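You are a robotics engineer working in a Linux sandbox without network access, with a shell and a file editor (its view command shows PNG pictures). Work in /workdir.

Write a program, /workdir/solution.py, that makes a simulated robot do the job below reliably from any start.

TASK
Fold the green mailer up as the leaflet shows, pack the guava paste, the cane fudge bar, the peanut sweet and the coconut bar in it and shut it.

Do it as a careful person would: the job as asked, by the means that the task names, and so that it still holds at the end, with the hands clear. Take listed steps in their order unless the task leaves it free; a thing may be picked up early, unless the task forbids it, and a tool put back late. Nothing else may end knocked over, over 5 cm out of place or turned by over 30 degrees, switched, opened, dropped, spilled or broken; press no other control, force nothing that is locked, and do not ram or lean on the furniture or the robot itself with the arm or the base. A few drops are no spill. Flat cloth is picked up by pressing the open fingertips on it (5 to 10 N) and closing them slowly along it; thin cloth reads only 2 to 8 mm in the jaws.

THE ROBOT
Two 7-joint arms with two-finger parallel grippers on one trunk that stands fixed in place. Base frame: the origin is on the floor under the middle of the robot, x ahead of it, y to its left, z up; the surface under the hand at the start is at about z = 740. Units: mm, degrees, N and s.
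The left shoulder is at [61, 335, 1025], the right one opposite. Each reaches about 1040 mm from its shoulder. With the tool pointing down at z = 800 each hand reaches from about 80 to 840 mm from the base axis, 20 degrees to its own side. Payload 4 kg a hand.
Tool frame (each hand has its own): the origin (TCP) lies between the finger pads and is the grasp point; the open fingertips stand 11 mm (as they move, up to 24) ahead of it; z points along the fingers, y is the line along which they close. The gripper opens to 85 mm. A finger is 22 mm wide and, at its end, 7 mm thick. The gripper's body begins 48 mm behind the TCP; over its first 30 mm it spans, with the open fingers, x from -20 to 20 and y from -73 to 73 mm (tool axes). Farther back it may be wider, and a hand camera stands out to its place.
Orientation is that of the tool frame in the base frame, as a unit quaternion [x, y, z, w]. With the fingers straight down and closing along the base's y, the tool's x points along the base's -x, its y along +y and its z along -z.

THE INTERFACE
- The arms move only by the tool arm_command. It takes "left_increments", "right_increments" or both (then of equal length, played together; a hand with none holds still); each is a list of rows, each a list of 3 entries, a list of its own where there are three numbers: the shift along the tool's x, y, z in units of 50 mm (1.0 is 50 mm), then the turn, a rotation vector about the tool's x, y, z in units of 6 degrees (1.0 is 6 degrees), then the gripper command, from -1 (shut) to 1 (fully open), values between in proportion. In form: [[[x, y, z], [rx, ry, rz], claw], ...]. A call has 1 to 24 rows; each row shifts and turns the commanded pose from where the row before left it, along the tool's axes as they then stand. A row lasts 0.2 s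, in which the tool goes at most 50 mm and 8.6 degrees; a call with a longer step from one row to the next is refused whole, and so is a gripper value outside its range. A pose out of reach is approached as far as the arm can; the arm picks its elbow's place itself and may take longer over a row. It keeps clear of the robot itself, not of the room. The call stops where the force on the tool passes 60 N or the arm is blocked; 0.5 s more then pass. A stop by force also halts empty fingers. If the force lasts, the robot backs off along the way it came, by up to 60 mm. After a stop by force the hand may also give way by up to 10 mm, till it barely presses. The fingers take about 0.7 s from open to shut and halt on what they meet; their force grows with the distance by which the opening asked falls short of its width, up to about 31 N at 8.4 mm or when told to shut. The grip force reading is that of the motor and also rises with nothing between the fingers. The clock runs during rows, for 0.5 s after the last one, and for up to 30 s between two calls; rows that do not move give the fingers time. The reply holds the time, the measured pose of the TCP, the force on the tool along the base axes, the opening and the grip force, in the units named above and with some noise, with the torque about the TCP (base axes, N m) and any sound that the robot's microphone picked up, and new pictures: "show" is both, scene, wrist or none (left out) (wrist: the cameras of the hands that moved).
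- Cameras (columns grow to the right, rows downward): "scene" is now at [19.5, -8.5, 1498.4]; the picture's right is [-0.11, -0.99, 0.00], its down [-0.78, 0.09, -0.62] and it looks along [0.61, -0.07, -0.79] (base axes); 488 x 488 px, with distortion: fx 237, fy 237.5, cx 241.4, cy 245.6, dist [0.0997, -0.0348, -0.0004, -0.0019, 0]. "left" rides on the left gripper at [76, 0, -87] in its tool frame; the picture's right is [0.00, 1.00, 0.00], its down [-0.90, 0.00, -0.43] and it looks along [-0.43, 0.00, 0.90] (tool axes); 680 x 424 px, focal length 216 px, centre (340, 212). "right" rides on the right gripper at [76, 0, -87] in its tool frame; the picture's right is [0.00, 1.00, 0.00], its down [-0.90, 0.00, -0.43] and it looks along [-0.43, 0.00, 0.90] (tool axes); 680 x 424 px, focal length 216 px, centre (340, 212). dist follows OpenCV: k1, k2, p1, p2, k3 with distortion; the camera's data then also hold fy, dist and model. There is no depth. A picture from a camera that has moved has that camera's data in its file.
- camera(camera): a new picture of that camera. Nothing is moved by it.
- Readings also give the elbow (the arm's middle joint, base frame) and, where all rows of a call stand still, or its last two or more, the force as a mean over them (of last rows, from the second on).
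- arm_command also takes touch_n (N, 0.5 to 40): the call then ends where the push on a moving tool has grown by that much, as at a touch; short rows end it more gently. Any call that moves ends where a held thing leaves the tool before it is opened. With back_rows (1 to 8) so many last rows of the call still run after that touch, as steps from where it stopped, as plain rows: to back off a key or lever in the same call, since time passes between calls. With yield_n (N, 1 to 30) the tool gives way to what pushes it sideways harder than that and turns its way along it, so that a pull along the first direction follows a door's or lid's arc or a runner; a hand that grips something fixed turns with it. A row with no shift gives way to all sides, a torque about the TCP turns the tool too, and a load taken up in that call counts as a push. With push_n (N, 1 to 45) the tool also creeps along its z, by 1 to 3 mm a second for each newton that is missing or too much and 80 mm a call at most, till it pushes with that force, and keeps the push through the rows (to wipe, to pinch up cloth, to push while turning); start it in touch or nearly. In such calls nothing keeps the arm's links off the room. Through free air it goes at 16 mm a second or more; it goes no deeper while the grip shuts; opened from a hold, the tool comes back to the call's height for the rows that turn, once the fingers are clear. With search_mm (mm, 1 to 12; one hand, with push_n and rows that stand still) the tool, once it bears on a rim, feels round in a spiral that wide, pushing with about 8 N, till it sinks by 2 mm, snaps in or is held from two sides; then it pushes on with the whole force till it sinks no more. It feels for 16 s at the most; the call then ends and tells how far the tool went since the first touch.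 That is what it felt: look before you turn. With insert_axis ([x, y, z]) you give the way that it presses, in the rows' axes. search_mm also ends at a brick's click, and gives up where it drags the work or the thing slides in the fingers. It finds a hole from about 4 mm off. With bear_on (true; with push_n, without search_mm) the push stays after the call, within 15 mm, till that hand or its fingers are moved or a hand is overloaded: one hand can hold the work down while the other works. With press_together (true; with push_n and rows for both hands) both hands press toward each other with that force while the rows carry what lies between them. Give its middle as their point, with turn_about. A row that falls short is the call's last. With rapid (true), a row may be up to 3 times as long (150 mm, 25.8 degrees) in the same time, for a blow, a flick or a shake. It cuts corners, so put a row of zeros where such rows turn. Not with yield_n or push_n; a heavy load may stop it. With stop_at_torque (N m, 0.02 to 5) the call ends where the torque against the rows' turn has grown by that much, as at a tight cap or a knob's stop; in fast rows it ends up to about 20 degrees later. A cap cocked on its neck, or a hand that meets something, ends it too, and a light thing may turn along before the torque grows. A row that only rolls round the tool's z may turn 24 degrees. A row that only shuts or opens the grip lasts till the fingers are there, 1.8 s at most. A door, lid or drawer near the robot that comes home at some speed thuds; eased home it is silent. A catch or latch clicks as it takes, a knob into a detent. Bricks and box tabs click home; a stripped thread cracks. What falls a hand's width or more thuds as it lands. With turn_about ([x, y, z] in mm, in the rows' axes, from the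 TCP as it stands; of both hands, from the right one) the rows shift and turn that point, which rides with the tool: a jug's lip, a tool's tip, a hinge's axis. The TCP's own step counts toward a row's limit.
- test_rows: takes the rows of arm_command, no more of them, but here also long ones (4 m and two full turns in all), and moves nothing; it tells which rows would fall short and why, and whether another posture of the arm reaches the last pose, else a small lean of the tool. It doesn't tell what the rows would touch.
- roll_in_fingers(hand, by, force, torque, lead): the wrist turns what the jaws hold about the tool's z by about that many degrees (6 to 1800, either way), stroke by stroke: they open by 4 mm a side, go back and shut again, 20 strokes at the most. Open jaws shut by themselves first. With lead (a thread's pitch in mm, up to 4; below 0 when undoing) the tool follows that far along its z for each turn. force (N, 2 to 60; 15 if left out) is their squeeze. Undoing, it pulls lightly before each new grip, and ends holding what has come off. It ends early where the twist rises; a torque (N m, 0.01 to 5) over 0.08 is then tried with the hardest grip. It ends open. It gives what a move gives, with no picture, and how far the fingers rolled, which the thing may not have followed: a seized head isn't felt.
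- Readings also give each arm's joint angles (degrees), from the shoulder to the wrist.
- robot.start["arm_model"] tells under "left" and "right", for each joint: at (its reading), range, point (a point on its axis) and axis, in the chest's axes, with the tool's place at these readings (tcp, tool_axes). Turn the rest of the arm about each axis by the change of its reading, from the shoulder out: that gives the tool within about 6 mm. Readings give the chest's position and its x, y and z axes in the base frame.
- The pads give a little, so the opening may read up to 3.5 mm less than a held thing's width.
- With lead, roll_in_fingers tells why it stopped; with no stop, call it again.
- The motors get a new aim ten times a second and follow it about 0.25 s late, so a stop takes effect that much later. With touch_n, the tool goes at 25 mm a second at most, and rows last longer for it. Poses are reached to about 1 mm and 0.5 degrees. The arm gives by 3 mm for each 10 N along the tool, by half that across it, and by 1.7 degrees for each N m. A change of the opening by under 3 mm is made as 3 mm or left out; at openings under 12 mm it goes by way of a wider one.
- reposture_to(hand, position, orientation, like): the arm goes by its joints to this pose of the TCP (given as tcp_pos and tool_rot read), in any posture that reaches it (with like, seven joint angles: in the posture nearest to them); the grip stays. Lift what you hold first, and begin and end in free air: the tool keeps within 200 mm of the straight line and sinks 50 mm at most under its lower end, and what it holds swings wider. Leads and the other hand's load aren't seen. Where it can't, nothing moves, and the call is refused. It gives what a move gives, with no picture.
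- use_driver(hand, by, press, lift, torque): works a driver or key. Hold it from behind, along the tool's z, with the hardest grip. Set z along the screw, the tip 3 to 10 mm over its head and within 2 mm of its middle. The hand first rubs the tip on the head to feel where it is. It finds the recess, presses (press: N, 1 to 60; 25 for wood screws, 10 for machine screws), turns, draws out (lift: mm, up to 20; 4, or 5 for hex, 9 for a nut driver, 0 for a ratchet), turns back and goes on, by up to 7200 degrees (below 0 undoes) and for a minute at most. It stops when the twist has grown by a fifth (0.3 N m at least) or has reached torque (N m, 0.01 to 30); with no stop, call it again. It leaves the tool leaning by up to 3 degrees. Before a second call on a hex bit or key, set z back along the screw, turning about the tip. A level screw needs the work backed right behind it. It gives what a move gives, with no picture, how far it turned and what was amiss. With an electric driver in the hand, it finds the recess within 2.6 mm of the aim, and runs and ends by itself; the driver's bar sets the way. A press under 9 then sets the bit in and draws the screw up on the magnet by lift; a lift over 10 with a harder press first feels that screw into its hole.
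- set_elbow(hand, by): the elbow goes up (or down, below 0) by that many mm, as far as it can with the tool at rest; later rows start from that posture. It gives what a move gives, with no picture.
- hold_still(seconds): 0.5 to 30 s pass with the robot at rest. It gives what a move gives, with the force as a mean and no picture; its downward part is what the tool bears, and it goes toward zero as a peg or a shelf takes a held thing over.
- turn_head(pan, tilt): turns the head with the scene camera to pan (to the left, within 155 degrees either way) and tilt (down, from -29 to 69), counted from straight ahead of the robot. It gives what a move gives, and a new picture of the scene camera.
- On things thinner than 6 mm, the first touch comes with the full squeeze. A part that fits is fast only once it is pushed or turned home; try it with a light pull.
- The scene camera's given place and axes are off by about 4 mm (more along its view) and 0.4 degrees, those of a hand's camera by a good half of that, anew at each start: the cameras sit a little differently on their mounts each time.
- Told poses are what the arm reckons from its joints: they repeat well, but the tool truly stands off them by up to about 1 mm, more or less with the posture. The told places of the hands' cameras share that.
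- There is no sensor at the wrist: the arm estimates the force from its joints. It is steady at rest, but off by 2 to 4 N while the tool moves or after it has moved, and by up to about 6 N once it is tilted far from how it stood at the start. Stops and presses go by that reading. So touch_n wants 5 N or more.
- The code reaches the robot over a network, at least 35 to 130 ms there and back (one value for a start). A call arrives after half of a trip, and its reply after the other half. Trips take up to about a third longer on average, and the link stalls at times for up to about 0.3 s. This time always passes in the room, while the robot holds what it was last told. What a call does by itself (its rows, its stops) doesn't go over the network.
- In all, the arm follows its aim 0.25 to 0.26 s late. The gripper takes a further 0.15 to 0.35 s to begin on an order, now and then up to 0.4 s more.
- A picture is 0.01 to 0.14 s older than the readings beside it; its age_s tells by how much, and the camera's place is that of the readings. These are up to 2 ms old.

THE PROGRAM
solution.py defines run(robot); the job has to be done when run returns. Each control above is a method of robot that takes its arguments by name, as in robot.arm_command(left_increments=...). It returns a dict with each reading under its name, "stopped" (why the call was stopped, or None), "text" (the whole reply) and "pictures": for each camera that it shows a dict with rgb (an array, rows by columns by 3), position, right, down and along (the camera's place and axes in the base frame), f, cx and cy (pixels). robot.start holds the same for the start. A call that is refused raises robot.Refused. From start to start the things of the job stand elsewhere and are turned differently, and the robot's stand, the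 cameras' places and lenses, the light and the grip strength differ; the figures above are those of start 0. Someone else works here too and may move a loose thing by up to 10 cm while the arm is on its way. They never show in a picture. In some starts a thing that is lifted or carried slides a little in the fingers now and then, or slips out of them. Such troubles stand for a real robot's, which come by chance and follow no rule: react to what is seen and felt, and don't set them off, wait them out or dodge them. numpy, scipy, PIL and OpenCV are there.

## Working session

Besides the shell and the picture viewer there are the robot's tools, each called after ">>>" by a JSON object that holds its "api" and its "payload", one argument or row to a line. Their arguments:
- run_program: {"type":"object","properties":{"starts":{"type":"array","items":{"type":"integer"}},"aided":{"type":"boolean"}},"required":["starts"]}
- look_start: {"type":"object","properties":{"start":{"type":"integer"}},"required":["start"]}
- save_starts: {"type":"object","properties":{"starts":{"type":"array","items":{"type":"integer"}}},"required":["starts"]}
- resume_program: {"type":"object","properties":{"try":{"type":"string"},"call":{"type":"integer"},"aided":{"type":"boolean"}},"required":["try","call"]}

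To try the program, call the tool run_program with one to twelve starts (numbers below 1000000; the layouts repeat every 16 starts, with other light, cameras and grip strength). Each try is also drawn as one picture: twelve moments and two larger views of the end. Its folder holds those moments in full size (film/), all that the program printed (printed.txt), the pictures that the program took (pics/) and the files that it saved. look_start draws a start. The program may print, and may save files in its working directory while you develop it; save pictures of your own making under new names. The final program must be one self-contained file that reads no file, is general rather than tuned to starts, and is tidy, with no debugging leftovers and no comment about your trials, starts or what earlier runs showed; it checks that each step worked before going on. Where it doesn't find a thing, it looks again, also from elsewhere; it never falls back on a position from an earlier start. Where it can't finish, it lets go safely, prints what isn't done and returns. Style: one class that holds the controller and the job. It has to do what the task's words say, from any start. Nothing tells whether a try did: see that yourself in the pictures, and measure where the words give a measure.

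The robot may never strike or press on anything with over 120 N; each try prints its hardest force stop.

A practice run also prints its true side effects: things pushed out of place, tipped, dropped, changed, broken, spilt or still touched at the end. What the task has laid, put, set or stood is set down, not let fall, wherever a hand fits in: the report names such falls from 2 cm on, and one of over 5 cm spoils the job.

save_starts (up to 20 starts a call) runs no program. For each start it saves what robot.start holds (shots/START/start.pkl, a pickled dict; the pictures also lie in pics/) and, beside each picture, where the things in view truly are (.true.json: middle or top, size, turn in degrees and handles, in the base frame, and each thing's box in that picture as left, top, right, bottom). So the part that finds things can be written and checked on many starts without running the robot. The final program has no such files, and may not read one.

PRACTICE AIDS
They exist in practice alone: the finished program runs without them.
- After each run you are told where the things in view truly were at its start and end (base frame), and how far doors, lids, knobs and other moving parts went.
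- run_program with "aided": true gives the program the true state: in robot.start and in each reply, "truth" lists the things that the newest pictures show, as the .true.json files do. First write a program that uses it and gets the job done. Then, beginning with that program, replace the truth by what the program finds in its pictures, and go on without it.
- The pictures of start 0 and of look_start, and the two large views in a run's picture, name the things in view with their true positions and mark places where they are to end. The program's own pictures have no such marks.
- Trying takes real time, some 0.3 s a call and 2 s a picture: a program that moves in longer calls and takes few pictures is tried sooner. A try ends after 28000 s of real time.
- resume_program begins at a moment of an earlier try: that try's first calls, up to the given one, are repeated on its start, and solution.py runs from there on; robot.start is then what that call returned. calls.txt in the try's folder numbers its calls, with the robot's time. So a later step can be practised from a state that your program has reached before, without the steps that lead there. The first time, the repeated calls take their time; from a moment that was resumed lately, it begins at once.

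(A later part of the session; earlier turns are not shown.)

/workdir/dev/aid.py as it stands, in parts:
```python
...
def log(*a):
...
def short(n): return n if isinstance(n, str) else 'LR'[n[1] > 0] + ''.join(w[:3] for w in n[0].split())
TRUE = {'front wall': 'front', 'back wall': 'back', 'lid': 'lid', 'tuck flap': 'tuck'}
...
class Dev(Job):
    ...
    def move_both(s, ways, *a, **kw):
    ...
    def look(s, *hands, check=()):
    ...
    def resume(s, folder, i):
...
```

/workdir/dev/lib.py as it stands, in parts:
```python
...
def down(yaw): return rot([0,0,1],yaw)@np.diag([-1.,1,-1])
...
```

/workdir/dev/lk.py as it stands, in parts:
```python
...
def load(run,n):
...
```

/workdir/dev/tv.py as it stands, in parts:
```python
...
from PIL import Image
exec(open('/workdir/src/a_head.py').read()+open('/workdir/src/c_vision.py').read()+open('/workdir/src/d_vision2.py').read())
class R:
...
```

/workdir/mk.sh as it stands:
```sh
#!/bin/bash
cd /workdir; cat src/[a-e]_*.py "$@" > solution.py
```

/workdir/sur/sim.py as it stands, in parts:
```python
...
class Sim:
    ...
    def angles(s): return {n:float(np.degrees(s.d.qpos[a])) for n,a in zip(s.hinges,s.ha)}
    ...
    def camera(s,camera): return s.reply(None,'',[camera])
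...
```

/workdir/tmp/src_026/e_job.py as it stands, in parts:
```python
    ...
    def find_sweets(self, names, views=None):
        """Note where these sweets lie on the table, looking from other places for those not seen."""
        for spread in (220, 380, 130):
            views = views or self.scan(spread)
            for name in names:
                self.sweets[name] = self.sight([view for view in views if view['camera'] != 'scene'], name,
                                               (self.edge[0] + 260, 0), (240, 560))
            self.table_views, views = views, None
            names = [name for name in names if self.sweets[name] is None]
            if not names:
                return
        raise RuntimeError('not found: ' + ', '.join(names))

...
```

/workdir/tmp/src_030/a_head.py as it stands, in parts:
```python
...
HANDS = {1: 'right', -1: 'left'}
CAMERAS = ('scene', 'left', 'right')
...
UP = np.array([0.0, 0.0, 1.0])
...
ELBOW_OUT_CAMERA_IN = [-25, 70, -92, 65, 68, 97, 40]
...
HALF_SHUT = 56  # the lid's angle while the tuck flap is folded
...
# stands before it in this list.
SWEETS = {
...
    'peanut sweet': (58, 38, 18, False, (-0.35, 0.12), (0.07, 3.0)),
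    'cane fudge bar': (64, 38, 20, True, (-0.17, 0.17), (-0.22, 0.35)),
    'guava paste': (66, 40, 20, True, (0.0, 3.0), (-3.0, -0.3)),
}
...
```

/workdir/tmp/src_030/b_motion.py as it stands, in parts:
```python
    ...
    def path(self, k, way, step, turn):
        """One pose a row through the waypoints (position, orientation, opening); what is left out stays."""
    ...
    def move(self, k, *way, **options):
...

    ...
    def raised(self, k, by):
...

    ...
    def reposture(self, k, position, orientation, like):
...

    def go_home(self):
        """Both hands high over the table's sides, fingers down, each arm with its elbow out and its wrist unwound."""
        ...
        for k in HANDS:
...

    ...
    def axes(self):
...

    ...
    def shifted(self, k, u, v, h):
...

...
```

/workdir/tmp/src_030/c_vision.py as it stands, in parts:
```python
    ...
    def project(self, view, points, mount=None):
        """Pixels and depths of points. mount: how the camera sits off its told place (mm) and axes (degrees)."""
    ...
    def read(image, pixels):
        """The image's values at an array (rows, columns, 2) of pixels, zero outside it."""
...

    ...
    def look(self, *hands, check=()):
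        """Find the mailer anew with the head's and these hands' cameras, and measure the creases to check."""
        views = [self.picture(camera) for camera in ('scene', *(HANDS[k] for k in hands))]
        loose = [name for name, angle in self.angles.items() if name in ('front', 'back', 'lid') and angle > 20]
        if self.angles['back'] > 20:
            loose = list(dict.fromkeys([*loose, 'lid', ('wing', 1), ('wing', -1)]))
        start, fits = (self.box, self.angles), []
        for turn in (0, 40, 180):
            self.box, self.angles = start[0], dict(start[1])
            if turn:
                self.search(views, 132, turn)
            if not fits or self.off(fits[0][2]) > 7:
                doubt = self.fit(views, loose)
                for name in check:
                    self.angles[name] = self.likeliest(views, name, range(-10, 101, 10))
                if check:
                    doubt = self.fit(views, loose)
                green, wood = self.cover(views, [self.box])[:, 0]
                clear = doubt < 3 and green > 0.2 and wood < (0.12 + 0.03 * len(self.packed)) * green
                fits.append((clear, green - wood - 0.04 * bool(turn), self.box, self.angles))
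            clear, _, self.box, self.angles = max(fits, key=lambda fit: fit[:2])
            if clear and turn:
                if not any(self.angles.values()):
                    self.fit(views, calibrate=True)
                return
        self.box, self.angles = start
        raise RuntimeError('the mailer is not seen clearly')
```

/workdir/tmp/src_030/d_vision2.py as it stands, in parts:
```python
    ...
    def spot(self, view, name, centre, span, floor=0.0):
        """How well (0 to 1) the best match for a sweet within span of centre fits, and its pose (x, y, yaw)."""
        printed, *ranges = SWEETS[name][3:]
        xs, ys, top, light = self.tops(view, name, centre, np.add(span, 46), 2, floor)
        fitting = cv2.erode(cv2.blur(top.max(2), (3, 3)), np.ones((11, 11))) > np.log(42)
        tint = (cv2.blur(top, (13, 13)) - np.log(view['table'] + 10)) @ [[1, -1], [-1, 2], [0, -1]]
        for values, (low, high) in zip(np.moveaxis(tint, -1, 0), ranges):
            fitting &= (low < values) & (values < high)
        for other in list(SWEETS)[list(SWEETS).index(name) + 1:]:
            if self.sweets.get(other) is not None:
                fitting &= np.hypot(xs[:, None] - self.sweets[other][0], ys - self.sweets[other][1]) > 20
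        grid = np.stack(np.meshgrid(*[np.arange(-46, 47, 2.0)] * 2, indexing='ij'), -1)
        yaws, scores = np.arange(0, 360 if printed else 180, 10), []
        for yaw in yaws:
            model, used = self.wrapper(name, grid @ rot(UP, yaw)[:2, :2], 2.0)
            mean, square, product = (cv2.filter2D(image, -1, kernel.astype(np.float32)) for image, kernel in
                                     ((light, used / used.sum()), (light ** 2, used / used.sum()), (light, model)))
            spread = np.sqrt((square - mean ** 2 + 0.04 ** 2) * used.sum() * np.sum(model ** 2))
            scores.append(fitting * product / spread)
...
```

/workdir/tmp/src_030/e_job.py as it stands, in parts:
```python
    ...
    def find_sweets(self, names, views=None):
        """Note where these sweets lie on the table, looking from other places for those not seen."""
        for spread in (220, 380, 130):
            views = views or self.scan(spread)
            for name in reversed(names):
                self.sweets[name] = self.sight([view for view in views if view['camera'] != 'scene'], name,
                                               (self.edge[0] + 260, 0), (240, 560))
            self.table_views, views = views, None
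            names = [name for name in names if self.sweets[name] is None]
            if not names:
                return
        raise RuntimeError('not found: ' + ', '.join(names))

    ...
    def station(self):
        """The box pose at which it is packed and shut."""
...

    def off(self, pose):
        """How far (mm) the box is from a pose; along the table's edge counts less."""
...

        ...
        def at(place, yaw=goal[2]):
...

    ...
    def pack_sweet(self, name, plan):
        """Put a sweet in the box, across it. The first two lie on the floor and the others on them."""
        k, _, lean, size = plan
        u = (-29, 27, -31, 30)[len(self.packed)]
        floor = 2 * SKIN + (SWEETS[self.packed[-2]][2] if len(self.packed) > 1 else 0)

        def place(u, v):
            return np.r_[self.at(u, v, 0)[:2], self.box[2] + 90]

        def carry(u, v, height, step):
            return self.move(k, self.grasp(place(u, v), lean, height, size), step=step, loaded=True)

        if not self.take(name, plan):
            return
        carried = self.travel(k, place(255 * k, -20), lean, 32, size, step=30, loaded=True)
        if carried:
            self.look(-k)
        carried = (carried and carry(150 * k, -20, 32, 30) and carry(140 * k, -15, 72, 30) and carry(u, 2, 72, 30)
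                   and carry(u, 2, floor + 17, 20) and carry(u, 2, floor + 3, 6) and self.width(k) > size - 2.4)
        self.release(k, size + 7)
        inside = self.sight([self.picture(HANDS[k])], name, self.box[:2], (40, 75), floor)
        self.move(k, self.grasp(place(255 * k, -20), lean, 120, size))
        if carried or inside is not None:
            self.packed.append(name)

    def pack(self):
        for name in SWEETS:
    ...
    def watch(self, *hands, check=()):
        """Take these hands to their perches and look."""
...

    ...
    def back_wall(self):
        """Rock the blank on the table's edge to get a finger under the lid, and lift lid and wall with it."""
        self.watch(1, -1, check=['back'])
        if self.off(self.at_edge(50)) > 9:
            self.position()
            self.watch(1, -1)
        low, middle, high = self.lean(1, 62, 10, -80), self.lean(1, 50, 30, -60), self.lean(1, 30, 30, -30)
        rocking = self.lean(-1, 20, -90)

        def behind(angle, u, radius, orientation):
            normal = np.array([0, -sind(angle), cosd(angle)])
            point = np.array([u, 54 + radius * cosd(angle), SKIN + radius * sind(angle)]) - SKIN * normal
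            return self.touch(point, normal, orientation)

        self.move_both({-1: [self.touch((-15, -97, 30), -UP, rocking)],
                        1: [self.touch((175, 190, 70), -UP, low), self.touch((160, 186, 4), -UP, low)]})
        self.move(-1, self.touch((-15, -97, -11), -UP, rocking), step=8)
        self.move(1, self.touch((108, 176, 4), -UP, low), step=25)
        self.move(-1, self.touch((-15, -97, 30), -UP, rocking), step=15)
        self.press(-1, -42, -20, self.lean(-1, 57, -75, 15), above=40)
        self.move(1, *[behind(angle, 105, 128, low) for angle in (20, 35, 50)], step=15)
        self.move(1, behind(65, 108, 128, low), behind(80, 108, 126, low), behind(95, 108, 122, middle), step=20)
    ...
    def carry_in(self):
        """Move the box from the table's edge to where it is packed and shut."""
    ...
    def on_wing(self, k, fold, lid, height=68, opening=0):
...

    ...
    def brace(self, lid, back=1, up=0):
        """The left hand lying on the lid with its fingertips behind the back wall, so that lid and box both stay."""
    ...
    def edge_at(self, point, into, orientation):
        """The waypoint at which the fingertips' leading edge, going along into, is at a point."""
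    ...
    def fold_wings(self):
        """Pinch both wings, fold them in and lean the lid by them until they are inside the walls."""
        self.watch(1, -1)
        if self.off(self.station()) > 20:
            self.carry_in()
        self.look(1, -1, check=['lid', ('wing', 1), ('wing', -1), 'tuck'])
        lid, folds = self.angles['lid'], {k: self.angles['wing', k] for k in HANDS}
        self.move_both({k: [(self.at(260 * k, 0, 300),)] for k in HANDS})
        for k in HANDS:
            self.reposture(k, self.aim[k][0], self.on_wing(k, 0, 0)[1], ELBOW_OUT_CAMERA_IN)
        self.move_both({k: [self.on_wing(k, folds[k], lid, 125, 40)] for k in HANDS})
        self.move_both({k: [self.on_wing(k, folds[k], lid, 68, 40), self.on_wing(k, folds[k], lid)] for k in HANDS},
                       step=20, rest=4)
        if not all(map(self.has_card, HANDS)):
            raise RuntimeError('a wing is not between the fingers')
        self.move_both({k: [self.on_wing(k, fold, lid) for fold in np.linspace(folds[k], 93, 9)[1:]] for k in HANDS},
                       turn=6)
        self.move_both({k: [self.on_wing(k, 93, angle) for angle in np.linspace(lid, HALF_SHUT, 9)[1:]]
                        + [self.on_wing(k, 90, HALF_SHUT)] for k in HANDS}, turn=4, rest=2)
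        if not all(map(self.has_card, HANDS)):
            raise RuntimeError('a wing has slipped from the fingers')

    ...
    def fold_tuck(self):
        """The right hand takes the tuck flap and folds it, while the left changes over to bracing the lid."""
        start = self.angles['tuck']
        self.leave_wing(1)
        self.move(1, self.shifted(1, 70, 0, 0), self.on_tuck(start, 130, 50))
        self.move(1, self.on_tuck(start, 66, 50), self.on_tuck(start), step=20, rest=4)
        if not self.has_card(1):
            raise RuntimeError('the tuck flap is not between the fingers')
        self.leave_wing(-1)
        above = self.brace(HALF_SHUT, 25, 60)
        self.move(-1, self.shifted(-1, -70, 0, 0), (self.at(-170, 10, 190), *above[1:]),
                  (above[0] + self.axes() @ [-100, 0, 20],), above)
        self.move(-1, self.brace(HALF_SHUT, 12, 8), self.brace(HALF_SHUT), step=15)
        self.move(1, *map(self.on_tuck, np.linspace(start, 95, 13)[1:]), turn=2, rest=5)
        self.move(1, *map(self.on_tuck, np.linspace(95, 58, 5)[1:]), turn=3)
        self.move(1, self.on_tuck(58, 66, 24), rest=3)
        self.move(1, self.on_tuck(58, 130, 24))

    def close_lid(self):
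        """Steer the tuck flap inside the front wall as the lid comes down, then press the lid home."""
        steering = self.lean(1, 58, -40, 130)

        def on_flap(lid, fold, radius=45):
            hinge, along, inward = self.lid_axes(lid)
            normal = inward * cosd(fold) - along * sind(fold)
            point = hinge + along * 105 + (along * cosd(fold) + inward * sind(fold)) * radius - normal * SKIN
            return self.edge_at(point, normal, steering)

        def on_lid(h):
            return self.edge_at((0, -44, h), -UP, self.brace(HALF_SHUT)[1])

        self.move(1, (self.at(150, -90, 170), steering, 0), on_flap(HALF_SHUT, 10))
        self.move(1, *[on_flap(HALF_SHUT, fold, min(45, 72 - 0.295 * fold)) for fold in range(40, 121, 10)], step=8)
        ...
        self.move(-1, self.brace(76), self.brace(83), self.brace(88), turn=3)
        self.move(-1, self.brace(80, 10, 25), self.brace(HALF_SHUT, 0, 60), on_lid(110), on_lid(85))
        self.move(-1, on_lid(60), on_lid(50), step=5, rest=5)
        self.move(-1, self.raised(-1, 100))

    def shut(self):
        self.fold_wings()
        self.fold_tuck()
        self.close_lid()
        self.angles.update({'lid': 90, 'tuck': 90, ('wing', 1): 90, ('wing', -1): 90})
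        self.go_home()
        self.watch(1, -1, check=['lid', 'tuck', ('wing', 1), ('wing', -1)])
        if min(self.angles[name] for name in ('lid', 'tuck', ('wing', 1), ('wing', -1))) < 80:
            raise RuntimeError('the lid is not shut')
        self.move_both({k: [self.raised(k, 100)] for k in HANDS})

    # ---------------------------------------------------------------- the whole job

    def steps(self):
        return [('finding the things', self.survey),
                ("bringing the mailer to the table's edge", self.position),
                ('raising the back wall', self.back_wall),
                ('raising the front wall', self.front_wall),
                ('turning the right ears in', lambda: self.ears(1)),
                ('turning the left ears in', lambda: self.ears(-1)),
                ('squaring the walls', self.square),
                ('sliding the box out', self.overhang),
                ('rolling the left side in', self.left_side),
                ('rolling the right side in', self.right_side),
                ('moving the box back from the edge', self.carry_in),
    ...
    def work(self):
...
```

```bash
cd /workdir; sed -n 36,90p sur/sim.py | cut -c1-260; grep -h "sight.*z7[57]" runs/030_start*/log.txt | awk '$NF=="z752"||$NF=="z771"||$NF=="z770"' | awk '{print $2,$(NF-3),$(NF-1)}' | sort | awk '{printf "%s | ", $0} END{print ""}'
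```

```text
        s.edge=edge or (462 if start%16 in(11,14) else 407); s.ey=np.radians(ey); s.law=law
        s.meshes=[]; X=[]
        def mesh(V): s.meshes.append(f'<mesh name="m{len(s.meshes)}" vertex="{f(V)}"/>'); return f'm{len(s.meshes)-1}'
        def prism(P,x0,x1): return mesh([(x,y,z) for x in(x0,x1) for y,z in P])
        def part(n):
            par,h,ax,P,L=PARTS[n]; P=np.array(P,float); area=ConvexHull(P).volume
            if len(P)==4 and 'inner' not in n and 'ear' not in n:
                g=f'type="box" pos="{f([*P.mean(0),0])}" size="{f([*np.ptp(P,axis=0)/2,TH/2])}"'
            else: g=f'type="mesh" mesh="{mesh([(u,v,w) for u,v in P for w in(-TH/2,TH/2)])}"'
            o=f'<geom name="{n}" {g} mass="{area*.5e-6}" friction="{muC}" rgba=".25 .55 .35 1" contype="1" conaffinity="7"/>'
            if par:
                k=My*L/180/s.ey
                o+=f'<joint name="{n}" pos="{f([*h,0])}" axis="{ax[0]} {ax[1]} 0" stiffness="{k}" damping="{k*.02}" armature="2e-5" frictionloss="{k*.018}" range="-60 {120 if "top" in n or "inner" in n else 178}"/>'
            else: o+='<freejoint name="base"/>'
            for c in PARTS:
                if PARTS[c][0]==n: o+=f'<body name="{c}">{part(c)}</body>'
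            return o
        X.append(f'<body name="base" pos="{f([pose[0],pose[1],740+TH/2])}" euler="0 0 {pose[2]}">{part("base")}</body>')
        for i,(n,(sz,col)) in enumerate(SWEETS.items()):
            t=T.get(n,{'centre':[600,[350,420,-400,-470][i]],'yaw':0}); c=(sweets or {}).get(n,(*t['centre'][:2],t['yaw']))
            X.append(f'<body name="{n}" pos="{f([c[0],c[1],740+sz[2]/2])}" euler="0 0 {c[2]}"><freejoint name="{n}"/><geom name="{n}" type="box" size="{f(sz,.5e-3)}" mass=".05" friction=".5" rgba="{col} 1" contype="1" conaffinity="7"/></body>')
        EQ=[];TE=[];AC=[]
        for h,ct,ca in(('left',2,5),('right',4,3)):
            G=lambda n,g,col='.15 .15 .15',mu=.5,m=.01: f'<geom name="{h[0]}.{n}" {g} rgba="{col} 1" contype="{ct}" conaffinity="{ca}" friction="{mu}" priority="1" mass="{m}"/>'
            box=lambda a,b,c,d,e,g_: f'type="box" pos="{f([(a+b)/2,(c+d)/2,(e+g_)/2])}" size="{f([(b-a)/2,(d-c)/2,(g_-e)/2])}"'
            o=G('palm','type="mesh" mesh="%s"'%mesh([(x*a,y*b,z) for x,y,z in((15,14,-60),(19.5,30,-70),(30,40,-90),(37.5,22,-103),(20,42,-103)) for a in(1,-1) for b in(1,-1)]))
            o+=G('body','type="cylinder" pos="0 0 -.1225" size=".039 .0195"')+G('wrist','type="cylinder" pos="0 0 -.245" size=".046 .103"','.8 .8 .8')
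            o+=G('plug',box(-55,-30,-14,14,-118,-85))+G('cam',box(65,92,-14,14,-112,-84))+G('vis',box(35,80,-46,46,-175,-140),'.7 .7 .7')
            for k,yaw in(('a',0),('b',180)):
                n=h[0]+k; lim='solimplimit="0.95 0.99 0.001" solreflimit="0.005 1"'
                o+=f'''<body pos="0 0 -.1384" euler="0 0 {yaw}" gravcomp="1">
 <body name="{n}d" pos="0 .0306011 .054904" gravcomp="1"><joint name="{n}d" axis="1 0 0" range="0 45.84" armature=".005" damping=".1" {lim}/>{G(k+'driver','type="mesh" mesh="%s"'%prism([(-6,-6),(-6,6),(37,2),(37,-10)],-10,10))}
  <body name="{n}c" pos="0 .0315 -.0041" gravcomp="1"><joint name="{n}c" axis="1 0 0" range="-90 0" armature=".001" {lim}/>{G(k+'coupler','type="mesh" mesh="%s"'%prism([(-5,-5),(5,-5),(11,50),(1,52)],-13.5,13.5))}</body></body>
 <body name="{n}s" pos="0 .0132 .0609" gravcomp="1"><joint name="{n}s" axis="1 0 0" range="-17 45.84" armature=".001" stiffness=".2" springref="150" damping=".00125"/>{G(k+'link','type="mesh" mesh="%s"'%prism([(-6,0),(0,-6),(43,44),(37,50),(31,46)],-19.5,19.5)
  <body name="{n}f" pos="0 .055 .0375" gravcomp="1"><joint name="{n}f" axis="1 0 0" pos="0 -.018 .0065" range="-50 50" armature=".001" {lim}/>{G(k+'follower','type="mesh" mesh="%s"'%prism([(5,-3),(4,5),(-11,12),(-23,12),(-23,2),(0,-5)],-13.5,13.5))}
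   {G(k+'back',box(-11,11,-18.5,-13.5,10,45))}{G(k+'pad',box(-11,11,-25.5,-18.5,13.5,51),'.45 .45 .45',.9)}</body></body></body>'''
                EQ.append(f'<connect anchor="0 0 0" body1="{n}f" body2="{n}c" solimp="0.95 0.99 0.001" solref="0.005 1"/>')
            n=h[0]; EQ.append(f'<joint joint1="{n}ad" joint2="{n}bd" solimp="0.95 0.99 0.001" solref="0.005 1"/>')
            TE.append(f'<fixed name="{h}"><joint joint="{n}ad" coef=".5"/><joint joint="{n}bd" coef=".5"/></fixed>')
            AC.append(f'<position name="{h}" tendon="{h}" kp="45" kv="1.5" forcerange="-3.4 3.4"/>')
            q=s.st[h+'_tool_rot']
            X.append(f'<body name="{h}" pos="{f(s.st[h+"_tcp_pos"])}" quat="{q[3]} {q[0]} {q[1]} {q[2]}" gravcomp="1"><joint name="{h}" type="free"/><inertial pos="0 0 0" mass="2" diaginertia=".03 .03 .03"/>{o}</body>')
        xml=f'''<mujoco><option timestep=".001" cone="elliptic" impratio="10" integrator="implicitfast"><flag multiccd="enable"/></option>
<default><geom solref=".004 1" solimp=".95 .99 .001"/></default><asset>{''.join(s.meshes)}</asset><worldbody>
<geom name="table" type="box" pos="{f([s.edge+400,-300,720])}" size=".4 .85 .02" friction="{muT}" priority="1" rgba=".6 .4 .27 1" contype="1" conaffinity="7"/>
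<geom name="floor" type="plane" size="3 3 .1" contype="1" conaffinity="7"/>
{''.join(X)}</worldbody><equality>{''.join(EQ)}</equality><tendon>{''.join(TE)}</tendon><actuator>{''.join(AC)}</actuator></mujoco>'''
        s.m=m=mujoco.MjModel.from_xml_string(xml); s.d=d=mujoco.MjData(m)
        s.hinges=[n for n in PARTS if n!='base']; s.ha=np.array([m.joint(n).qposadr[0] for n in s.hinges])
        s.H={}; s.hj=np.array([m.joint(n).id for n in s.hinges]); s.k0=m.jnt_stiffness[s.hj].copy(); s.qm=np.zeros(len(s.hj)); s.keep=.67; s.close={}
        for h in('left','right'):
            j=m.joint(h); da=j.dofadr[0]; m.dof_damping[da:da+3]=130; m.dof_damping[da+3:da+6]=2.
            R=Rot.from_quat(s.st[h+'_tool_rot']).as_matrix(); p=np.array(s.st[h+'_tcp_pos'],float)
            s.H[h]=dict(b=m.body(h).id,qa=j.qposadr[0],da=da,cmd=(p,R),aim=(p.copy(),R.copy()),g=85.,ga=0.,arm=Arm(s.st,h),F=np.zeros(3),M=np.zeros(3))
        s.head=list(s.st['head pan, tilt']); s.latched={}; s.touch={}; s.warn=[]; s.faces=None; s.film=[]; s.filmdt=None; s.tf=0
cane 591,32,0 1.1,0.9,0 | cane 592,29,180 0.2,0.5,0 | cane 593,28,180 0.5,-0.9,-0 | cane 594,29,0 0.5,-0.5,0 | cane 594,30,0 0.2,0.1,0 | cane 595,28,180 1.7,-0.8,0 | cane 595,28,180 1.9,-0.6,0 | cane 595,30,-0 -0.8,-0.2,-0 | cane 595,30,180 0.5,-0.0,0 | cane 595,31,180 -0.6,0.1,0 | cane 596,28,-0 1.2,-0.8,-0 | cane 596,30,-0 0.8,0.2,-0 | cocon 590,31,-0 -0.9,0.1,-0 | cocon 591,29,-1 0.3,-0.5,0 | cocon 593,28,0 -0.5,-1.4,0 | cocon 593,28,0 -1.1,-0.9,0 | cocon 593,29,0 0.5,-0.9,0 | cocon 593,30,-0 -0.5,-1.1,-0 | cocon 594,28,-1 -0.9,-0.6,0 | cocon 594,29,-0 -0.7,-0.0,-0 | cocon 594,29,1 0.5,-0.3,1 | cocon 594,31,-1 -1.7,0.6,-1 | cocon 595,29,-0 -0.1,-0.2,-0 | cocon 597,30,0 -0.8,-0.6,0 | guava 592,-30,180 1.2,-0.1,0 | guava 592,-32,180 0.3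,0.2,0 | guava 594,-30,180 0.5,0.0,0 | guava 594,-32,180 1.4,-0.2,-0 | guava 595,-31,179 0.3,-0.0,-1 | guava 595,-31,180 0.4,-1.2,-0 | guava 595,-31,180 1.4,-0.3,0 | guava 595,-32,-0 0.6,0.1,-0 | guava 595,-32,180 2.0,-0.2,0 | guava 596,-29,-0 -0.5,0.7,-0 | guava 596,-31,0 -0.8,-0.1,0 | guava 596,-33,180 1.1,-1.2,-0 | peanu 590,-25,-0 0.3,0.1,-0 | peanu 591,-26,-0 -0.2,-0.1,-0 | peanu 592,-28,-0 0.4,-0.6,-0 | peanu 593,-27,0 0.5,0.0,0 | peanu 593,-28,-0 0.1,-1.3,-0 | peanu 593,-28,0 -0.5,-0.4,0 | peanu 594,-27,0 -0.2,-0.2,0 | peanu 594,-28,0 0.7,0.0,0 | peanu 595,-26,-0 -1.4,0.4,-0 | peanu 595,-27,0 -1.0,-0.1,0 | peanu 595,-28,0 1.5,-0.7,0 | peanu 595,-29,0 0.5,-0.8,0 | 
```

```bash
cd /workdir; for w in "look pack#" "look pack_sweet" "look fold_wings" "look carry_in" "look left_side\|look right_side\|look overhang\|look square\|look ears" "look position\|look slide" "look back_wall\|look front_wall"; do echo "$w: $(grep -h "$w" runs/030_start*/log.txt runs/026_start*/log.txt| grep -o 'gw .*' | tr -d 'gw' | awk -F, '{print $2/$1, $1}' | sort -gr | head -4 | tr '\n' ';') min green $(grep -h "$w" runs/030_start*/log.txt | grep -o 'gw .*' | tr -d 'gw' | sort -g | head -1)"; done
```

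```text
look pack#: 0.152564  0.78;0.138462  0.78;0.131646  0.79;0.125641  0.78; min green  0.78,0.095
look pack_sweet: 0.151282  0.78;0.134177  0.79;0.132911  0.79;0.120732  0.82; min green  0.79,0.094
look fold_wings: 0.14625  0.80;0.144304  0.79;0.143038  0.79;0.14125  0.80; min green  0.79,0.113
look carry_in: 0.0076087  0.92;0.0076087  0.92;0.00645161  0.93;0.00537634  0.93; min green  0.92,0.007
look left_side\|look right_side\|look overhang\|look square\|look ears: 0.03625  0.80;0.0301205  0.83;0.0289157  0.83;0.0289157  0.83; min green  0.76,0.009
look position\|look slide: 0.0186441  0.59;0.0156863  0.51;0.0115789  0.95;0.00925926  0.54; min green  0.48,0.000
look back_wall\|look front_wall: 0.0384615  0.65;0.0347826  0.69;0.03  0.80;0.026506  0.83; min green  0.68,0.006
```

```bash
cd /workdir; python3 - <<'E'
def sub(f,*pairs):
    s=open('src/'+f).read()
    for a,b in pairs:
        assert s.count(a)==1,(f,a,s.count(a))
        s=s.replace(a,b)
    open('src/'+f,'w').write(s)
s=open('src/a_head.py').read()
i=s.index("SWEETS = {\n")+len("SWEETS = {\n"); j=s.index("}\n",i)
L=s[i:j].splitlines(True); s=s[:i]+''.join(L[::-1])+s[j:]
s=s.replace("# stands before it in this list.","# comes later in this list.")
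open('src/a_head.py','w').write(s)
sub('d_vision2.py',('''        for other in list(SWEETS)[list(SWEETS).index(name) + 1:]:
            if self.sweets.get(other) is not None:
''','''        for other in list(SWEETS)[:list(SWEETS).index(name)]:
            if self.sweets.get(other) is not None and not floor:
'''))
sub('c_vision.py',("wood < (0.12 + 0.03 * len(self.packed)) * green","wood < (0.25 if self.packed else 0.12) * green"))
sub('e_job.py',("for name in reversed(names):","for name in names:"),("u = (-29, 27, -31, 30)[len(self.packed)]","u = (-28, 29, -30, 29)[len(self.packed)]"),
("            self.packed.append(name)\n","            self.packed.append(name)\n            self.sweets[name] = place(u, 2)\n"))
E
sed -n '/^# Sweet/,/^}/p' src/a_head.py; ls pics | head; python3 - <<'E'
import cv2,glob,sys
sys.path.insert(0,'/workdir/dev')
from lk import *
j,V,d=load('030_start36',0)
best=None
for v in V:
    if v['camera']=='scene': continue
    ys=np.arange(190,-190,-.5); zs=np.arange(1010,735,-.5)
    g=np.stack(np.broadcast_arrays(955+(zs[:,None]-873)*.25,ys[None],zs[:,None]),-1)
    px,dp=j.project(v,g); im=j.read(v['rgb'],px)
    if best is None or im.mean()>best.mean(): best=im
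cv2.imwrite('/workdir/tmp/a.png',best[...,::-1].astype('uint8'))
E
```

```text
# Sweet: length, width, height, whether its wrapper is dark with light print, and the ranges of its top's
# redness (log r/g) and yellowness (log gg/rb) against the table's. In glare a sweet can pass for one that
# comes later in this list.
SWEETS = {
    'guava paste': (66, 40, 20, True, (0.0, 3.0), (-3.0, -0.3)),
    'cane fudge bar': (64, 38, 20, True, (-0.17, 0.17), (-0.22, 0.35)),
    'peanut sweet': (58, 38, 18, False, (-0.35, 0.12), (0.07, 3.0)),
    'coconut bar': (68, 34, 18, False, (-0.45, -0.13), (-0.15, 0.1)),
}
```

View /workdir/tmp/a.png

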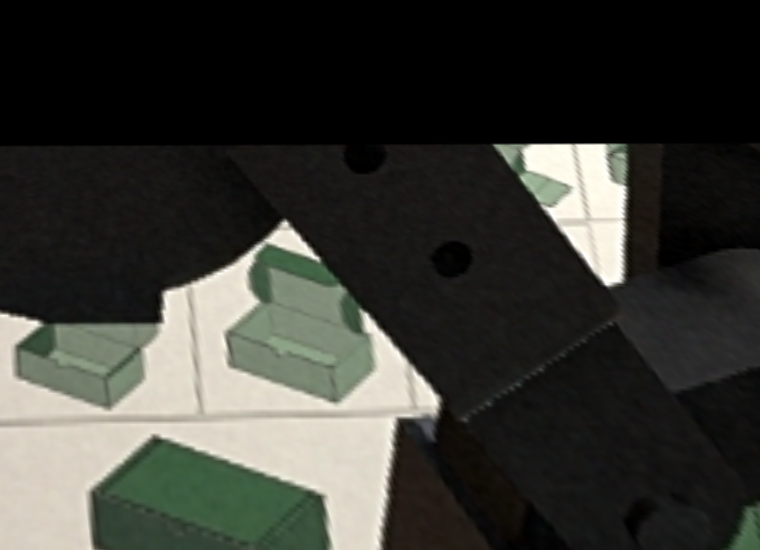

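```bash
cd /workdir; grep "== step 1[12]" runs/030_start36/log.txt; cat > tmp/p.py <<'E'
def plan(j):
    j.resume('runs/030_start36',11)
    real=j.has_card; n=[0]
    def has_card(k):
        if sys._getframe(1).f_code.co_name=='fold_tuck':
            n[0]+=1
            if n[0]==1: return False
        return real(k)
    j.has_card=has_card
    j.work()
E
./mk.sh dev/aid.py tmp/p.py
```

```text
== step 11 packing the sweets call 202 t=377.4
== step 12 shutting the lid call 304 t=507.8
```

>>> {"api": "resume_program", "payload": {
  "try": "030_start36",
  "call": 202,
  "aided": true
}}

```text
start 36: the program ran to its end; ended at 608 s after 152 calls; force stops 0; side effects: none; picture: runs/031_start36/film.png
truly, at the start (base frame, mm): green mailer middle [541.0, -27.0, 741.0], turned -94.0 degrees; guava paste middle [527.0, 384.0, 750.0], turned -169.0 degrees; green mailer inside top [545.0, -27.0, 743.0], turned -94.0 degrees; cane fudge bar middle [697.0, 335.0, 750.0], turned 157.0 degrees; peanut sweet middle [769.0, -223.0, 749.0], turned -179.0 degrees; coconut bar middle [585.0, -348.0, 749.0], turned 168.0 degrees; green mailer right wall top middle [530.0, -182.0, 741.0], turned to 0.0 degrees (shut 90.0, open 0.0); green mailer right inner wall middle [528.0, -213.0, 741.0], turned to 0.0 degrees (shut 90.0, open 0.0); green mailer right outer wall middle [532.0, -149.0, 741.0], turned to -0.0 degrees (shut 90.0, open 0.0); green mailer right front ear middle [452.0, -135.0, 741.0], turned to -0.0 degrees (shut 90.0, open 0.0); green mailer right back ear middle [615.0, -146.0, 741.0], turned to 0.0 degrees (shut 90.0, open 0.0); green mailer front wall middle [458.0, -22.0, 741.0], turned to 0.0 degrees (shut 90.0,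 open 0.0); green mailer back wall middle [624.0, -33.0, 741.0], turned to -0.0 degrees (shut 90.0, open 0.0); green mailer right lid wing middle [698.0, -141.0, 741.0], turned to 0.0 degrees (shut 90.0, open 0.0); green mailer left front ear middle [467.0, 92.0, 741.0], turned to -0.0 degrees (shut 90.0, open 0.0); green mailer left wall top middle [551.0, 127.0, 741.0], turned to 0.0 degrees (shut 90.0, open 0.0)
truly, at the end (base frame, mm): green mailer middle [594.0, 1.0, 741.0], turned -90.0 degrees; guava paste middle [595.0, 27.0, 753.0], turned 180.0 degrees; green mailer inside top [598.0, 1.0, 743.0], turned -90.0 degrees; cane fudge bar middle [597.0, -30.0, 753.0], turned 0.0 degrees; peanut sweet middle [592.0, 31.0, 772.0], turned 180.0 degrees; coconut bar middle [592.0, -27.0, 772.0], turned 180.0 degrees; green mailer left lid wing middle [601.0, 85.0, 834.0], turned to 84.4 degrees (shut 90.0, open 0.0); green mailer right lid wing middle [602.0, -83.0, 834.0], turned to 84.2 degrees (shut 90.0, open 0.0); green mailer left wall top middle [594.0, 91.0, 800.0], turned to 88.5 degrees (shut 90.0, open 0.0); green mailer right wall top middle [594.0, -89.0, 800.0], turned to 90.0 degrees (shut 90.0, open 0.0); green mailer tuck flap middle [579.0, 1.0, 911.0], turned to 1.4 degrees (shut 90.0, open 0.0); green mailer right front ear middle [564.0, -89.0, 769.0], turned to 89.5 degrees (shut 90.0, open 0.0); green mailer left outer wall middle [594.0, 94.0, 771.0], turned to 89.5 degrees (shut 90.0, open 0.0); green mailer right outer wall middle [594.0, -93.0, 771.0], turned to 89.5 degrees (shut 90.0, open 0.0); green mailer left inner wall middle [594.0, 87.0, 771.0], turned to 90.7 degrees (shut 90.0, open 0.0); green mailer right inner wall middle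 [594.0, -86.0, 771.0], turned to 89.3 degrees (shut 90.0, open 0.0)
truly, parts that move: green mailer right wall top turns from 90 (shut) to 0 (open) degrees: 0 at the start, 0 to 99.1 on the way, 90 at the end; green mailer right inner wall turns from 90 (shut) to 0 (open) degrees: 0 at the start, 0 to 108.4 on the way, 89.3 at the end; green mailer right outer wall turns from 90 (shut) to 0 (open) degrees: -0 at the start, -0 to 90.4 on the way, 89.5 at the end; green mailer right front ear turns from 90 (shut) to 0 (open) degrees: -0 at the start, -25.5 to 171.5 on the way, 89.5 at the end; green mailer right back ear turns from 90 (shut) to 0 (open) degrees: 0 at the start, -26.8 to 169.4 on the way, 89.5 at the end; green mailer front wall turns from 90 (shut) to 0 (open) degrees: 0 at the start, -2.7 to 145.5 on the way, 89.5 at the end; green mailer back wall turns from 90 (shut) to 0 (open) degrees: -0 at the start, -0.3 to 145.9 on the way, 91.3 at the end; green mailer right lid wing turns from 90 (shut) to 0 (open) degrees: 0 at the start, 0 to 93.1 on the way, 84.2 at the end
Trouble in shutting the lid: the tuck flap is not between the fingers
Trouble in shutting the lid: the mailer is not seen clearly
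Trouble in shutting the lid: the mailer is not seen clearly
Not done: shutting the lid
```

```bash
cd /workdir; cat runs/031_start36/log.txt | grep -E "sight|look|TRUE|!!|>>|F=" | cut -c1-230 | tail -45
```

```text
  look pack#0 592.5,-1.7,-90.3 err 0.5,-1.7,-0.3 gw 0.93,0.005
  sight#1 guava 0.81  528,383,191 err 1.1,-1.3,-0 z750
  sight#2 guava 0.81  528,383,191 err 0.6,-1.0,-0 z750
  look pack_sweet#3 592.5,-1.3,-90.4 err 0.5,-1.3,-0.4 gw 0.93,0.005
  sight#4 guava 0.65  596,25,179 err 1.2,-0.8,-1 z753
  look pack#5 592.7,-1.4,-90.3 err 0.7,-1.4,-0.3 gw 0.87,0.051
  sight#6 cane  0.81  652,350,157 err 0.1,0.4,0 z750
  sight#7 cane  0.79  653,350,157 err 0.7,0.2,0 z750
  look pack_sweet#8 592.7,-1.1,-90.3 err 0.7,-1.1,-0.3 gw 0.88,0.051
[pack_sweet:778] 437.4 L e=1,1,4 F=-2,-1,5 w=37.2/9N
[release:727] 439.6 L e=1,1,4 F=-1,-1,-0
  sight#9 cane  0.66  597,-32,-0 err 0.4,0.3,-0 z753
  look pack#10 592.4,0.1,-90.2 err 0.4,0.1,-0.2 gw 0.82,0.076
  sight#11 peanu 0.84  770,-225,1 err 1.3,-1.6,-0 z749
  sight#12 peanu 0.81  770,-224,1 err 0.9,-1.4,-0 z749
  look pack_sweet#13 592.4,0.0,-90.2 err 0.4,0.0,-0.2 gw 0.82,0.079
[pack_sweet:778] 469.1 R e=-0,1,6 F=3,-3,6 w=38.0/17N
[release:727] 471.3 R e=-0,0,6 F=2,-2,-1
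  sight#14 peanu 0.86  593,29,0 err -0.9,-1.0,0 z772
  look pack#15 592.7,0.4,-90.3 err 0.7,0.4,-0.3 gw 0.82,0.077
  sight#16 cocon 0.92  585,-348,168 err 0.5,-0.5,-0 z749
  sight#17 cocon 0.90  585,-348,168 err 0.5,-0.4,0 z749
  look pack_sweet#18 592.6,0.1,-90.3 err 0.6,0.1,-0.3 gw 0.82,0.075
  sight#19 cocon 0.89  593,-30,0 err -0.9,-0.6,0 z772
  look fold_wings#20 592.4,-0.9,-90.4 err 0.4,-0.9,-0.4 gw 0.81,0.065
  look fold_wings#21 592.5,-1.0,-90.4 err 0.5,-1.0,-0.4 Rwin=11/8 Lwin=4/0 gw 0.81,0.066
[fold_wings:1260] 533.9 R w=3.1/25N L e=0,1,3 F=3,-2,4 w=3.1/25N
!! Trouble in shutting the lid: the tuck flap is not between the fingers
   TRUE green[594.0, 1.0, 741.0]-90.0 guava[595.0, 28.0, 753.0]179.0 cane [597.0, -30.0, 753.0]0.0 peanu[592.0, 32.0, 772.0]180.0 cocon[593.0, -27.0, 772.0]180.0 Lwin=89 Ltop=88 Lfroear=90 Linn=91 Lout=90 Lbacear=90 tuck=1 lid=54 
  look fold_wings#22 592.5,-1.0,-90.4 err -1.5,-2.0,-0.4 back=86/91 lid=6/30 Rwin=11/84 Lwin=4/84 gw 0.53,0.314
!! Trouble in shutting the lid: the mailer is not seen clearly
   TRUE green[594.0, 1.0, 741.0]-90.0 guava[595.0, 27.0, 753.0]180.0 cane [597.0, -30.0, 753.0]0.0 peanu[592.0, 31.0, 772.0]180.0 cocon[592.0, -27.0, 772.0]180.0 Lwin=84 Rwin=84 Ltop=88 Rtop=90 Lout=90 Rout=90 Linn=91 Rinn=89 Lfro
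  look fold_wings#23 592.5,-1.0,-90.4 err -1.5,-2.0,-0.4 Rwin=11/84 Lwin=4/84 gw 0.53,0.316
!! Trouble in shutting the lid: the mailer is not seen clearly
   TRUE green[594.0, 1.0, 741.0]-90.0 guava[595.0, 27.0, 753.0]180.0 cane [597.0, -30.0, 753.0]0.0 peanu[592.0, 31.0, 772.0]180.0 cocon[592.0, -27.0, 772.0]180.0 Lwin=84 Rwin=84 Ltop=88 Rtop=90 Lout=90 Rout=90 Linn=91 Rinn=89 Lfro
!! Not done: shutting the lid
```

```bash
cd /workdir; for r in runs/030_start3[2-9]; do grep -A1 "pack_sweet:778" $r/log.txt | grep "e=" | cut -c1-70 | tr '\n' ';'; echo; done; grep -B8 -A3 "R e=-0,1,6" runs/031_start36/log.txt | cut -c1-150; sed -n 776,779p solution.py
```

```text
[pack_sweet:778] 563.8 L e=0,1,4 F=-2,-1,6 w=37.2/8N;[release:727] 566.0 L e=0,0,4 F=-0,1,-0;


[pack_sweet:778] 403.0 R e=0,1,4 F=4,-3,7 w=34.0/18N;[release:727] 405.4 R e=-0,1,4 F=3,-1,2;[pack_sweet:778] 501.9 L e=1,1,4 F=-0,-2,5 w=39.3/8N;[release:727] 504.0 L e=1,1,4 F=0,-1,0;
[pack_sweet:778] 469.4 R e=-0,-0,4 F=0,-5,9 w=38.1/18N;[release:727] 471.6 R e=-1,-0,4 F=-0,-2,2;


[take:719] 458.5 R w=38.0/17N
[take:720] 459.9 R w=38.0/18N
[pack_sweet:774] 462.4 R w=38.0/17N
  look pack_sweet#13 592.4,0.0,-90.2 err 0.4,0.0,-0.2 gw 0.82,0.079
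[pack_sweet:777] 464.1 R w=38.0/18N
[pack_sweet:777] 465.1 R w=38.0/18N
[pack_sweet:777] 467.0 R w=38.0/17N
[pack_sweet:778] 468.0 R w=38.0/17N
[pack_sweet:778] 469.1 R e=-0,1,6 F=3,-3,6 w=38.0/17N
[release:727] 471.3 R e=-0,0,6 F=2,-2,-1
[release:728] 472.7
  sight#14 peanu 0.86  593,29,0 err -0.9,-1.0,0 z772
            self.look(-k)
        carried = (carried and carry(150 * k, -20, 32, 30) and carry(140 * k, -15, 72, 30) and carry(u, 2, 72, 30)
                   and carry(u, 2, floor + 17, 20) and carry(u, 2, floor + 3, 6) and self.width(k) > size - 2.4)
        self.release(k, size + 7)
```

```bash
cd /workdir; for r in runs/030_start{32,35,40,43}; do awk '/== step 12/{p=1} p' $r/log.txt | grep -E "close_lid|fold_tuck|>>" | grep -E "e=|>>" | sed 's/\[\([a-z_]*\):\([0-9]*\)\] [0-9.]*/\2/' | tr '\n' ';'; echo; done; grep -n "def fold_tuck" solution.py; sed -n '/def close_lid/,/def steps/p' solution.py | grep -n "self.move" | head -0; grep -n "self.brace(76)\|on_lid(60)" solution.py
```

```text
1300 R e=-1,-3,1 F=-2,-4,3;1301 L e=-2,3,3 F=1,0,5;1306 L e=-1,1,5 F=-1,-4,11;
1300 R e=0,-4,1 F=-3,-6,1;1301 L e=-1,1,3 F=1,6,3;1304 L e=-0,0,3 F=-0,1,6;1306 L e=-0,-0,5 F=-2,-0,10;
1300 R e=-0,-4,1 F=0,-4,3;1306 L e=-1,0,5 F=-3,-3,10;
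1280 L e=-3,2,1 F=2,2,-1;1301 L e=-3,3,3 F=2,3,3;1305 L e=-3,1,1 F=1,-1,-0;1306 L e=-2,1,5 F=-1,-3,9;
1269:    def fold_tuck(self):
1305:        self.move(-1, self.brace(76), self.brace(83), self.brace(88), turn=3)
1307:        self.move(-1, on_lid(60), on_lid(50), step=5, rest=5)
```

```bash
cd /workdir; python3 - <<'E'
def sub(f,*pairs):
    s=open('src/'+f).read()
    for a,b in pairs:
        assert s.count(a)==1,(f,a,s.count(a))
        s=s.replace(a,b)
    open('src/'+f,'w').write(s)
s=open('src/e_job.py').read()
old_shut=s[s.index("    def shut(self):"):s.index("    # ---------------------------------------------------------------- the whole job")]
sub('a_head.py',("\n# Sweet: length","LID = ('lid', 'tuck', ('wing', 1), ('wing', -1))\n\n# Sweet: length"))
sub('e_job.py',('''        self.watch(1, -1)
        if self.off(self.station()) > 20:
            self.carry_in()
        self.look(1, -1, check=['lid', ('wing', 1), ('wing', -1), 'tuck'])
        lid, folds = self.angles['lid'], {k: self.angles['wing', k] for k in HANDS}
        self.move_both({k: [(self.at(260 * k, 0, 300),)] for k in HANDS})
        for k in HANDS:
            self.reposture(k, self.aim[k][0], self.on_wing(k, 0, 0)[1], ELBOW_OUT_CAMERA_IN)
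''','''        lid, folds = self.angles['lid'], {k: self.angles['wing', k] for k in HANDS}
'''),
('''            raise RuntimeError('a wing is not between the fingers')
''','''            raise RuntimeError('a wing is not between the fingers')
        self.angles.update(zip(LID, (30, self.angles['tuck'], 84, 84)))  # as they spring back if let go
'''),
('''        above = self.brace(HALF_SHUT, 25, 60)
        self.move(-1, self.shifted(-1, -70, 0, 0), (self.at(-170, 10, 190), *above[1:]),
                  (above[0] + self.axes() @ [-100, 0, 20],), above)
        self.move(-1, self.brace(HALF_SHUT, 12, 8), self.brace(HALF_SHUT), step=15)
''','''        self.brace_lid()
        self.angles['tuck'] = 60
'''),
('''    def fold_tuck(self):
''','''    def brace_lid(self):
        above = self.brace(HALF_SHUT, 25, 60)
        self.move(-1, self.shifted(-1, -70, 0, 0), (self.at(-170, 10, 190), *above[1:]),
                  (above[0] + self.axes() @ [-100, 0, 20],), above)
        self.move(-1, self.brace(HALF_SHUT, 12, 8), self.brace(HALF_SHUT), step=15)

    def fold_tuck(self):
'''),
('''"""Steer the tuck flap inside the front wall as the lid comes down, then press the lid home."""''','''"""A fingertip steers the tuck flap inside the front wall as the lid comes down."""'''),
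('''        def on_lid(h):
            return self.edge_at((0, -44, h), -UP, self.brace(HALF_SHUT)[1])

''',''),
('''        self.move(-1, self.brace(80, 10, 25), self.brace(HALF_SHUT, 0, 60), on_lid(110), on_lid(85))
''','''        self.move(-1, self.brace(80, 10, 25), self.brace(HALF_SHUT, 0, 60))

    def press_lid(self):
        def on_lid(h):
            return self.edge_at((0, -44, h), -UP, self.brace(HALF_SHUT)[1])

        self.move(-1, on_lid(110), on_lid(85))
'''),
(old_shut,'''    def shut(self):
        """Shut the lid, going on from how far its wings and its flap are seen to be folded."""
        self.watch(1, -1, check=LID)
        if self.off(self.station()) > 20:
            self.carry_in()
        self.move_both({k: [(self.at(260 * k, 0, 300),)] for k in HANDS})
        for k in HANDS:
            self.reposture(k, self.aim[k][0], self.on_wing(k, 0, 0)[1], ELBOW_OUT_CAMERA_IN)
        if self.angles['lid'] < 70:
            if self.angles['tuck'] < 30:
                self.fold_wings()
                self.fold_tuck()
            else:
                self.brace_lid()
            self.close_lid()
        self.press_lid()
        self.angles.update(dict.fromkeys(LID, 90))
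        self.go_home()
        self.watch(1, -1, check=LID)
        if min(self.angles[name] for name in LID) < 80:
            raise RuntimeError('the lid is not shut')
        self.move_both({k: [self.raised(k, 100)] for k in HANDS})

'''))
E
grep "== step 12" runs/031_start36/log.txt; sed -n '/def fold_wings/,/def steps/p' src/e_job.py; cat > tmp/p.py <<'E'
def trace(j):
    log('   TRUE', *sorted({f"{short(TRUE[t['name'][13:]])}={t['now']:.0f}" for c in CAMERAS for t in j.robot.camera(camera=c).get('truth') or [] if 'now' in t and any(w in t['name'] for w in('lid','tuck','front wall'))}))
def plan(j):
    j.resume('runs/030_start36',12)
    real=j.has_card; n=[0,0]
    def has_card(k):
        if sys._getframe(1).f_code.co_name=='fold_tuck':
            n[0]+=1
            if n[0]==1: return False
        return real(k)
    j.has_card=has_card
    close=j.close_lid
    def close_lid():
        n[1]+=1
        if n[1]>1: close(); trace(j); return
        trace(j); j.move(1, j.shifted(1, 60, -30, 30))
        for a in (62,69,76,83,88): j.move(-1,j.brace(a),turn=3); trace(j)
        j.move(-1, j.brace(80, 10, 25), j.brace(HALF_SHUT, 0, 60)); trace(j)
    j.close_lid=close_lid
    j.work()
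E
./mk.sh dev/aid.py tmp/p.py
```

```text
== step 12 shutting the lid call 304 t=503.4
    def fold_wings(self):
        """Pinch both wings, fold them in and lean the lid by them until they are inside the walls."""
        lid, folds = self.angles['lid'], {k: self.angles['wing', k] for k in HANDS}
        self.move_both({k: [self.on_wing(k, folds[k], lid, 125, 40)] for k in HANDS})
        self.move_both({k: [self.on_wing(k, folds[k], lid, 68, 40), self.on_wing(k, folds[k], lid)] for k in HANDS},
                       step=20, rest=4)
        if not all(map(self.has_card, HANDS)):
            raise RuntimeError('a wing is not between the fingers')
        self.angles.update(zip(LID, (30, self.angles['tuck'], 84, 84)))  # as they spring back if let go
        self.move_both({k: [self.on_wing(k, fold, lid) for fold in np.linspace(folds[k], 93, 9)[1:]] for k in HANDS},
                       turn=6)
        self.move_both({k: [self.on_wing(k, 93, angle) for angle in np.linspace(lid, HALF_SHUT, 9)[1:]]
                        + [self.on_wing(k, 90, HALF_SHUT)] for k in HANDS}, turn=4, rest=2)
        if not all(map(self.has_card, HANDS)):
            raise RuntimeError('a wing has slipped from the fingers')

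    def leave_wing(self, k):
        self.move(k, self.on_wing(k, 90, HALF_SHUT, 68, 16), rest=3)
        self.move(k, self.on_wing(k, 90, HALF_SHUT, 125, 16), step=20)

    def brace_lid(self):
        above = self.brace(HALF_SHUT, 25, 60)
        self.move(-1, self.shifted(-1, -70, 0, 0), (self.at(-170, 10, 190), *above[1:]),
                  (above[0] + self.axes() @ [-100, 0, 20],), above)
        self.move(-1, self.brace(HALF_SHUT, 12, 8), self.brace(HALF_SHUT), step=15)

    def fold_tuck(self):
        """The right hand takes the tuck flap and folds it, while the left changes over to bracing the lid."""
        start = self.angles['tuck']
        self.leave_wing(1)
        self.move(1, self.shifted(1, 70, 0, 0), self.on_tuck(start, 130, 50))
        self.move(1, self.on_tuck(start, 66, 50), self.on_tuck(start), step=20, rest=4)
        if not self.has_card(1):
            raise RuntimeError('the tuck flap is not between the fingers')
        self.leave_wing(-1)
        self.brace_lid()
        self.angles['tuck'] = 60
        self.move(1, *map(self.on_tuck, np.linspace(start, 95, 13)[1:]), turn=2, rest=5)
        self.move(1, *map(self.on_tuck, np.linspace(95, 58, 5)[1:]), turn=3)
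        self.move(1, self.on_tuck(58, 66, 24), rest=3)
        self.move(1, self.on_tuck(58, 130, 24))

    def close_lid(self):
        """A fingertip steers the tuck flap inside the front wall as the lid comes down."""
        steering = self.lean(1, 58, -40, 130)

        def on_flap(lid, fold, radius=45):
            hinge, along, inward = self.lid_axes(lid)
            normal = inward * cosd(fold) - along * sind(fold)
            point = hinge + along * 105 + (along * cosd(fold) + inward * sind(fold)) * radius - normal * SKIN
            return self.edge_at(point, normal, steering)

        self.move(1, (self.at(150, -90, 170), steering, 0), on_flap(HALF_SHUT, 10))
        self.move(1, *[on_flap(HALF_SHUT, fold, min(45, 72 - 0.295 * fold)) for fold in range(40, 121, 10)], step=8)
        self.move_both({1: [on_flap(60, 120, 36), on_flap(64, 118, 33), on_flap(69, 112, 27)],
                        -1: [self.brace(60), self.brace(64), self.brace(69)]}, step=12)
        self.move(1, self.shifted(1, 15, -25, 10), self.shifted(1, 120, -30, 30))
        self.move(-1, self.brace(76), self.brace(83), self.brace(88), turn=3)
        self.move(-1, self.brace(80, 10, 25), self.brace(HALF_SHUT, 0, 60))

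    def press_lid(self):
        def on_lid(h):
            return self.edge_at((0, -44, h), -UP, self.brace(HALF_SHUT)[1])

        self.move(-1, on_lid(110), on_lid(85))
        self.move(-1, on_lid(60), on_lid(50), step=5, rest=5)
        self.move(-1, self.raised(-1, 100))

    def shut(self):
        """Shut the lid, going on from how far its wings and its flap are seen to be folded."""
        self.watch(1, -1, check=LID)
        if self.off(self.station()) > 20:
            self.carry_in()
        self.move_both({k: [(self.at(260 * k, 0, 300),)] for k in HANDS})
        for k in HANDS:
            self.reposture(k, self.aim[k][0], self.on_wing(k, 0, 0)[1], ELBOW_OUT_CAMERA_IN)
        if self.angles['lid'] < 70:
            if self.angles['tuck'] < 30:
                self.fold_wings()
                self.fold_tuck()
            else:
                self.brace_lid()
            self.close_lid()
        self.press_lid()
        self.angles.update(dict.fromkeys(LID, 90))
        self.go_home()
        self.watch(1, -1, check=LID)
        if min(self.angles[name] for name in LID) < 80:
            raise RuntimeError('the lid is not shut')
        self.move_both({k: [self.raised(k, 100)] for k in HANDS})

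    # ---------------------------------------------------------------- the whole job

    def steps(self):
```

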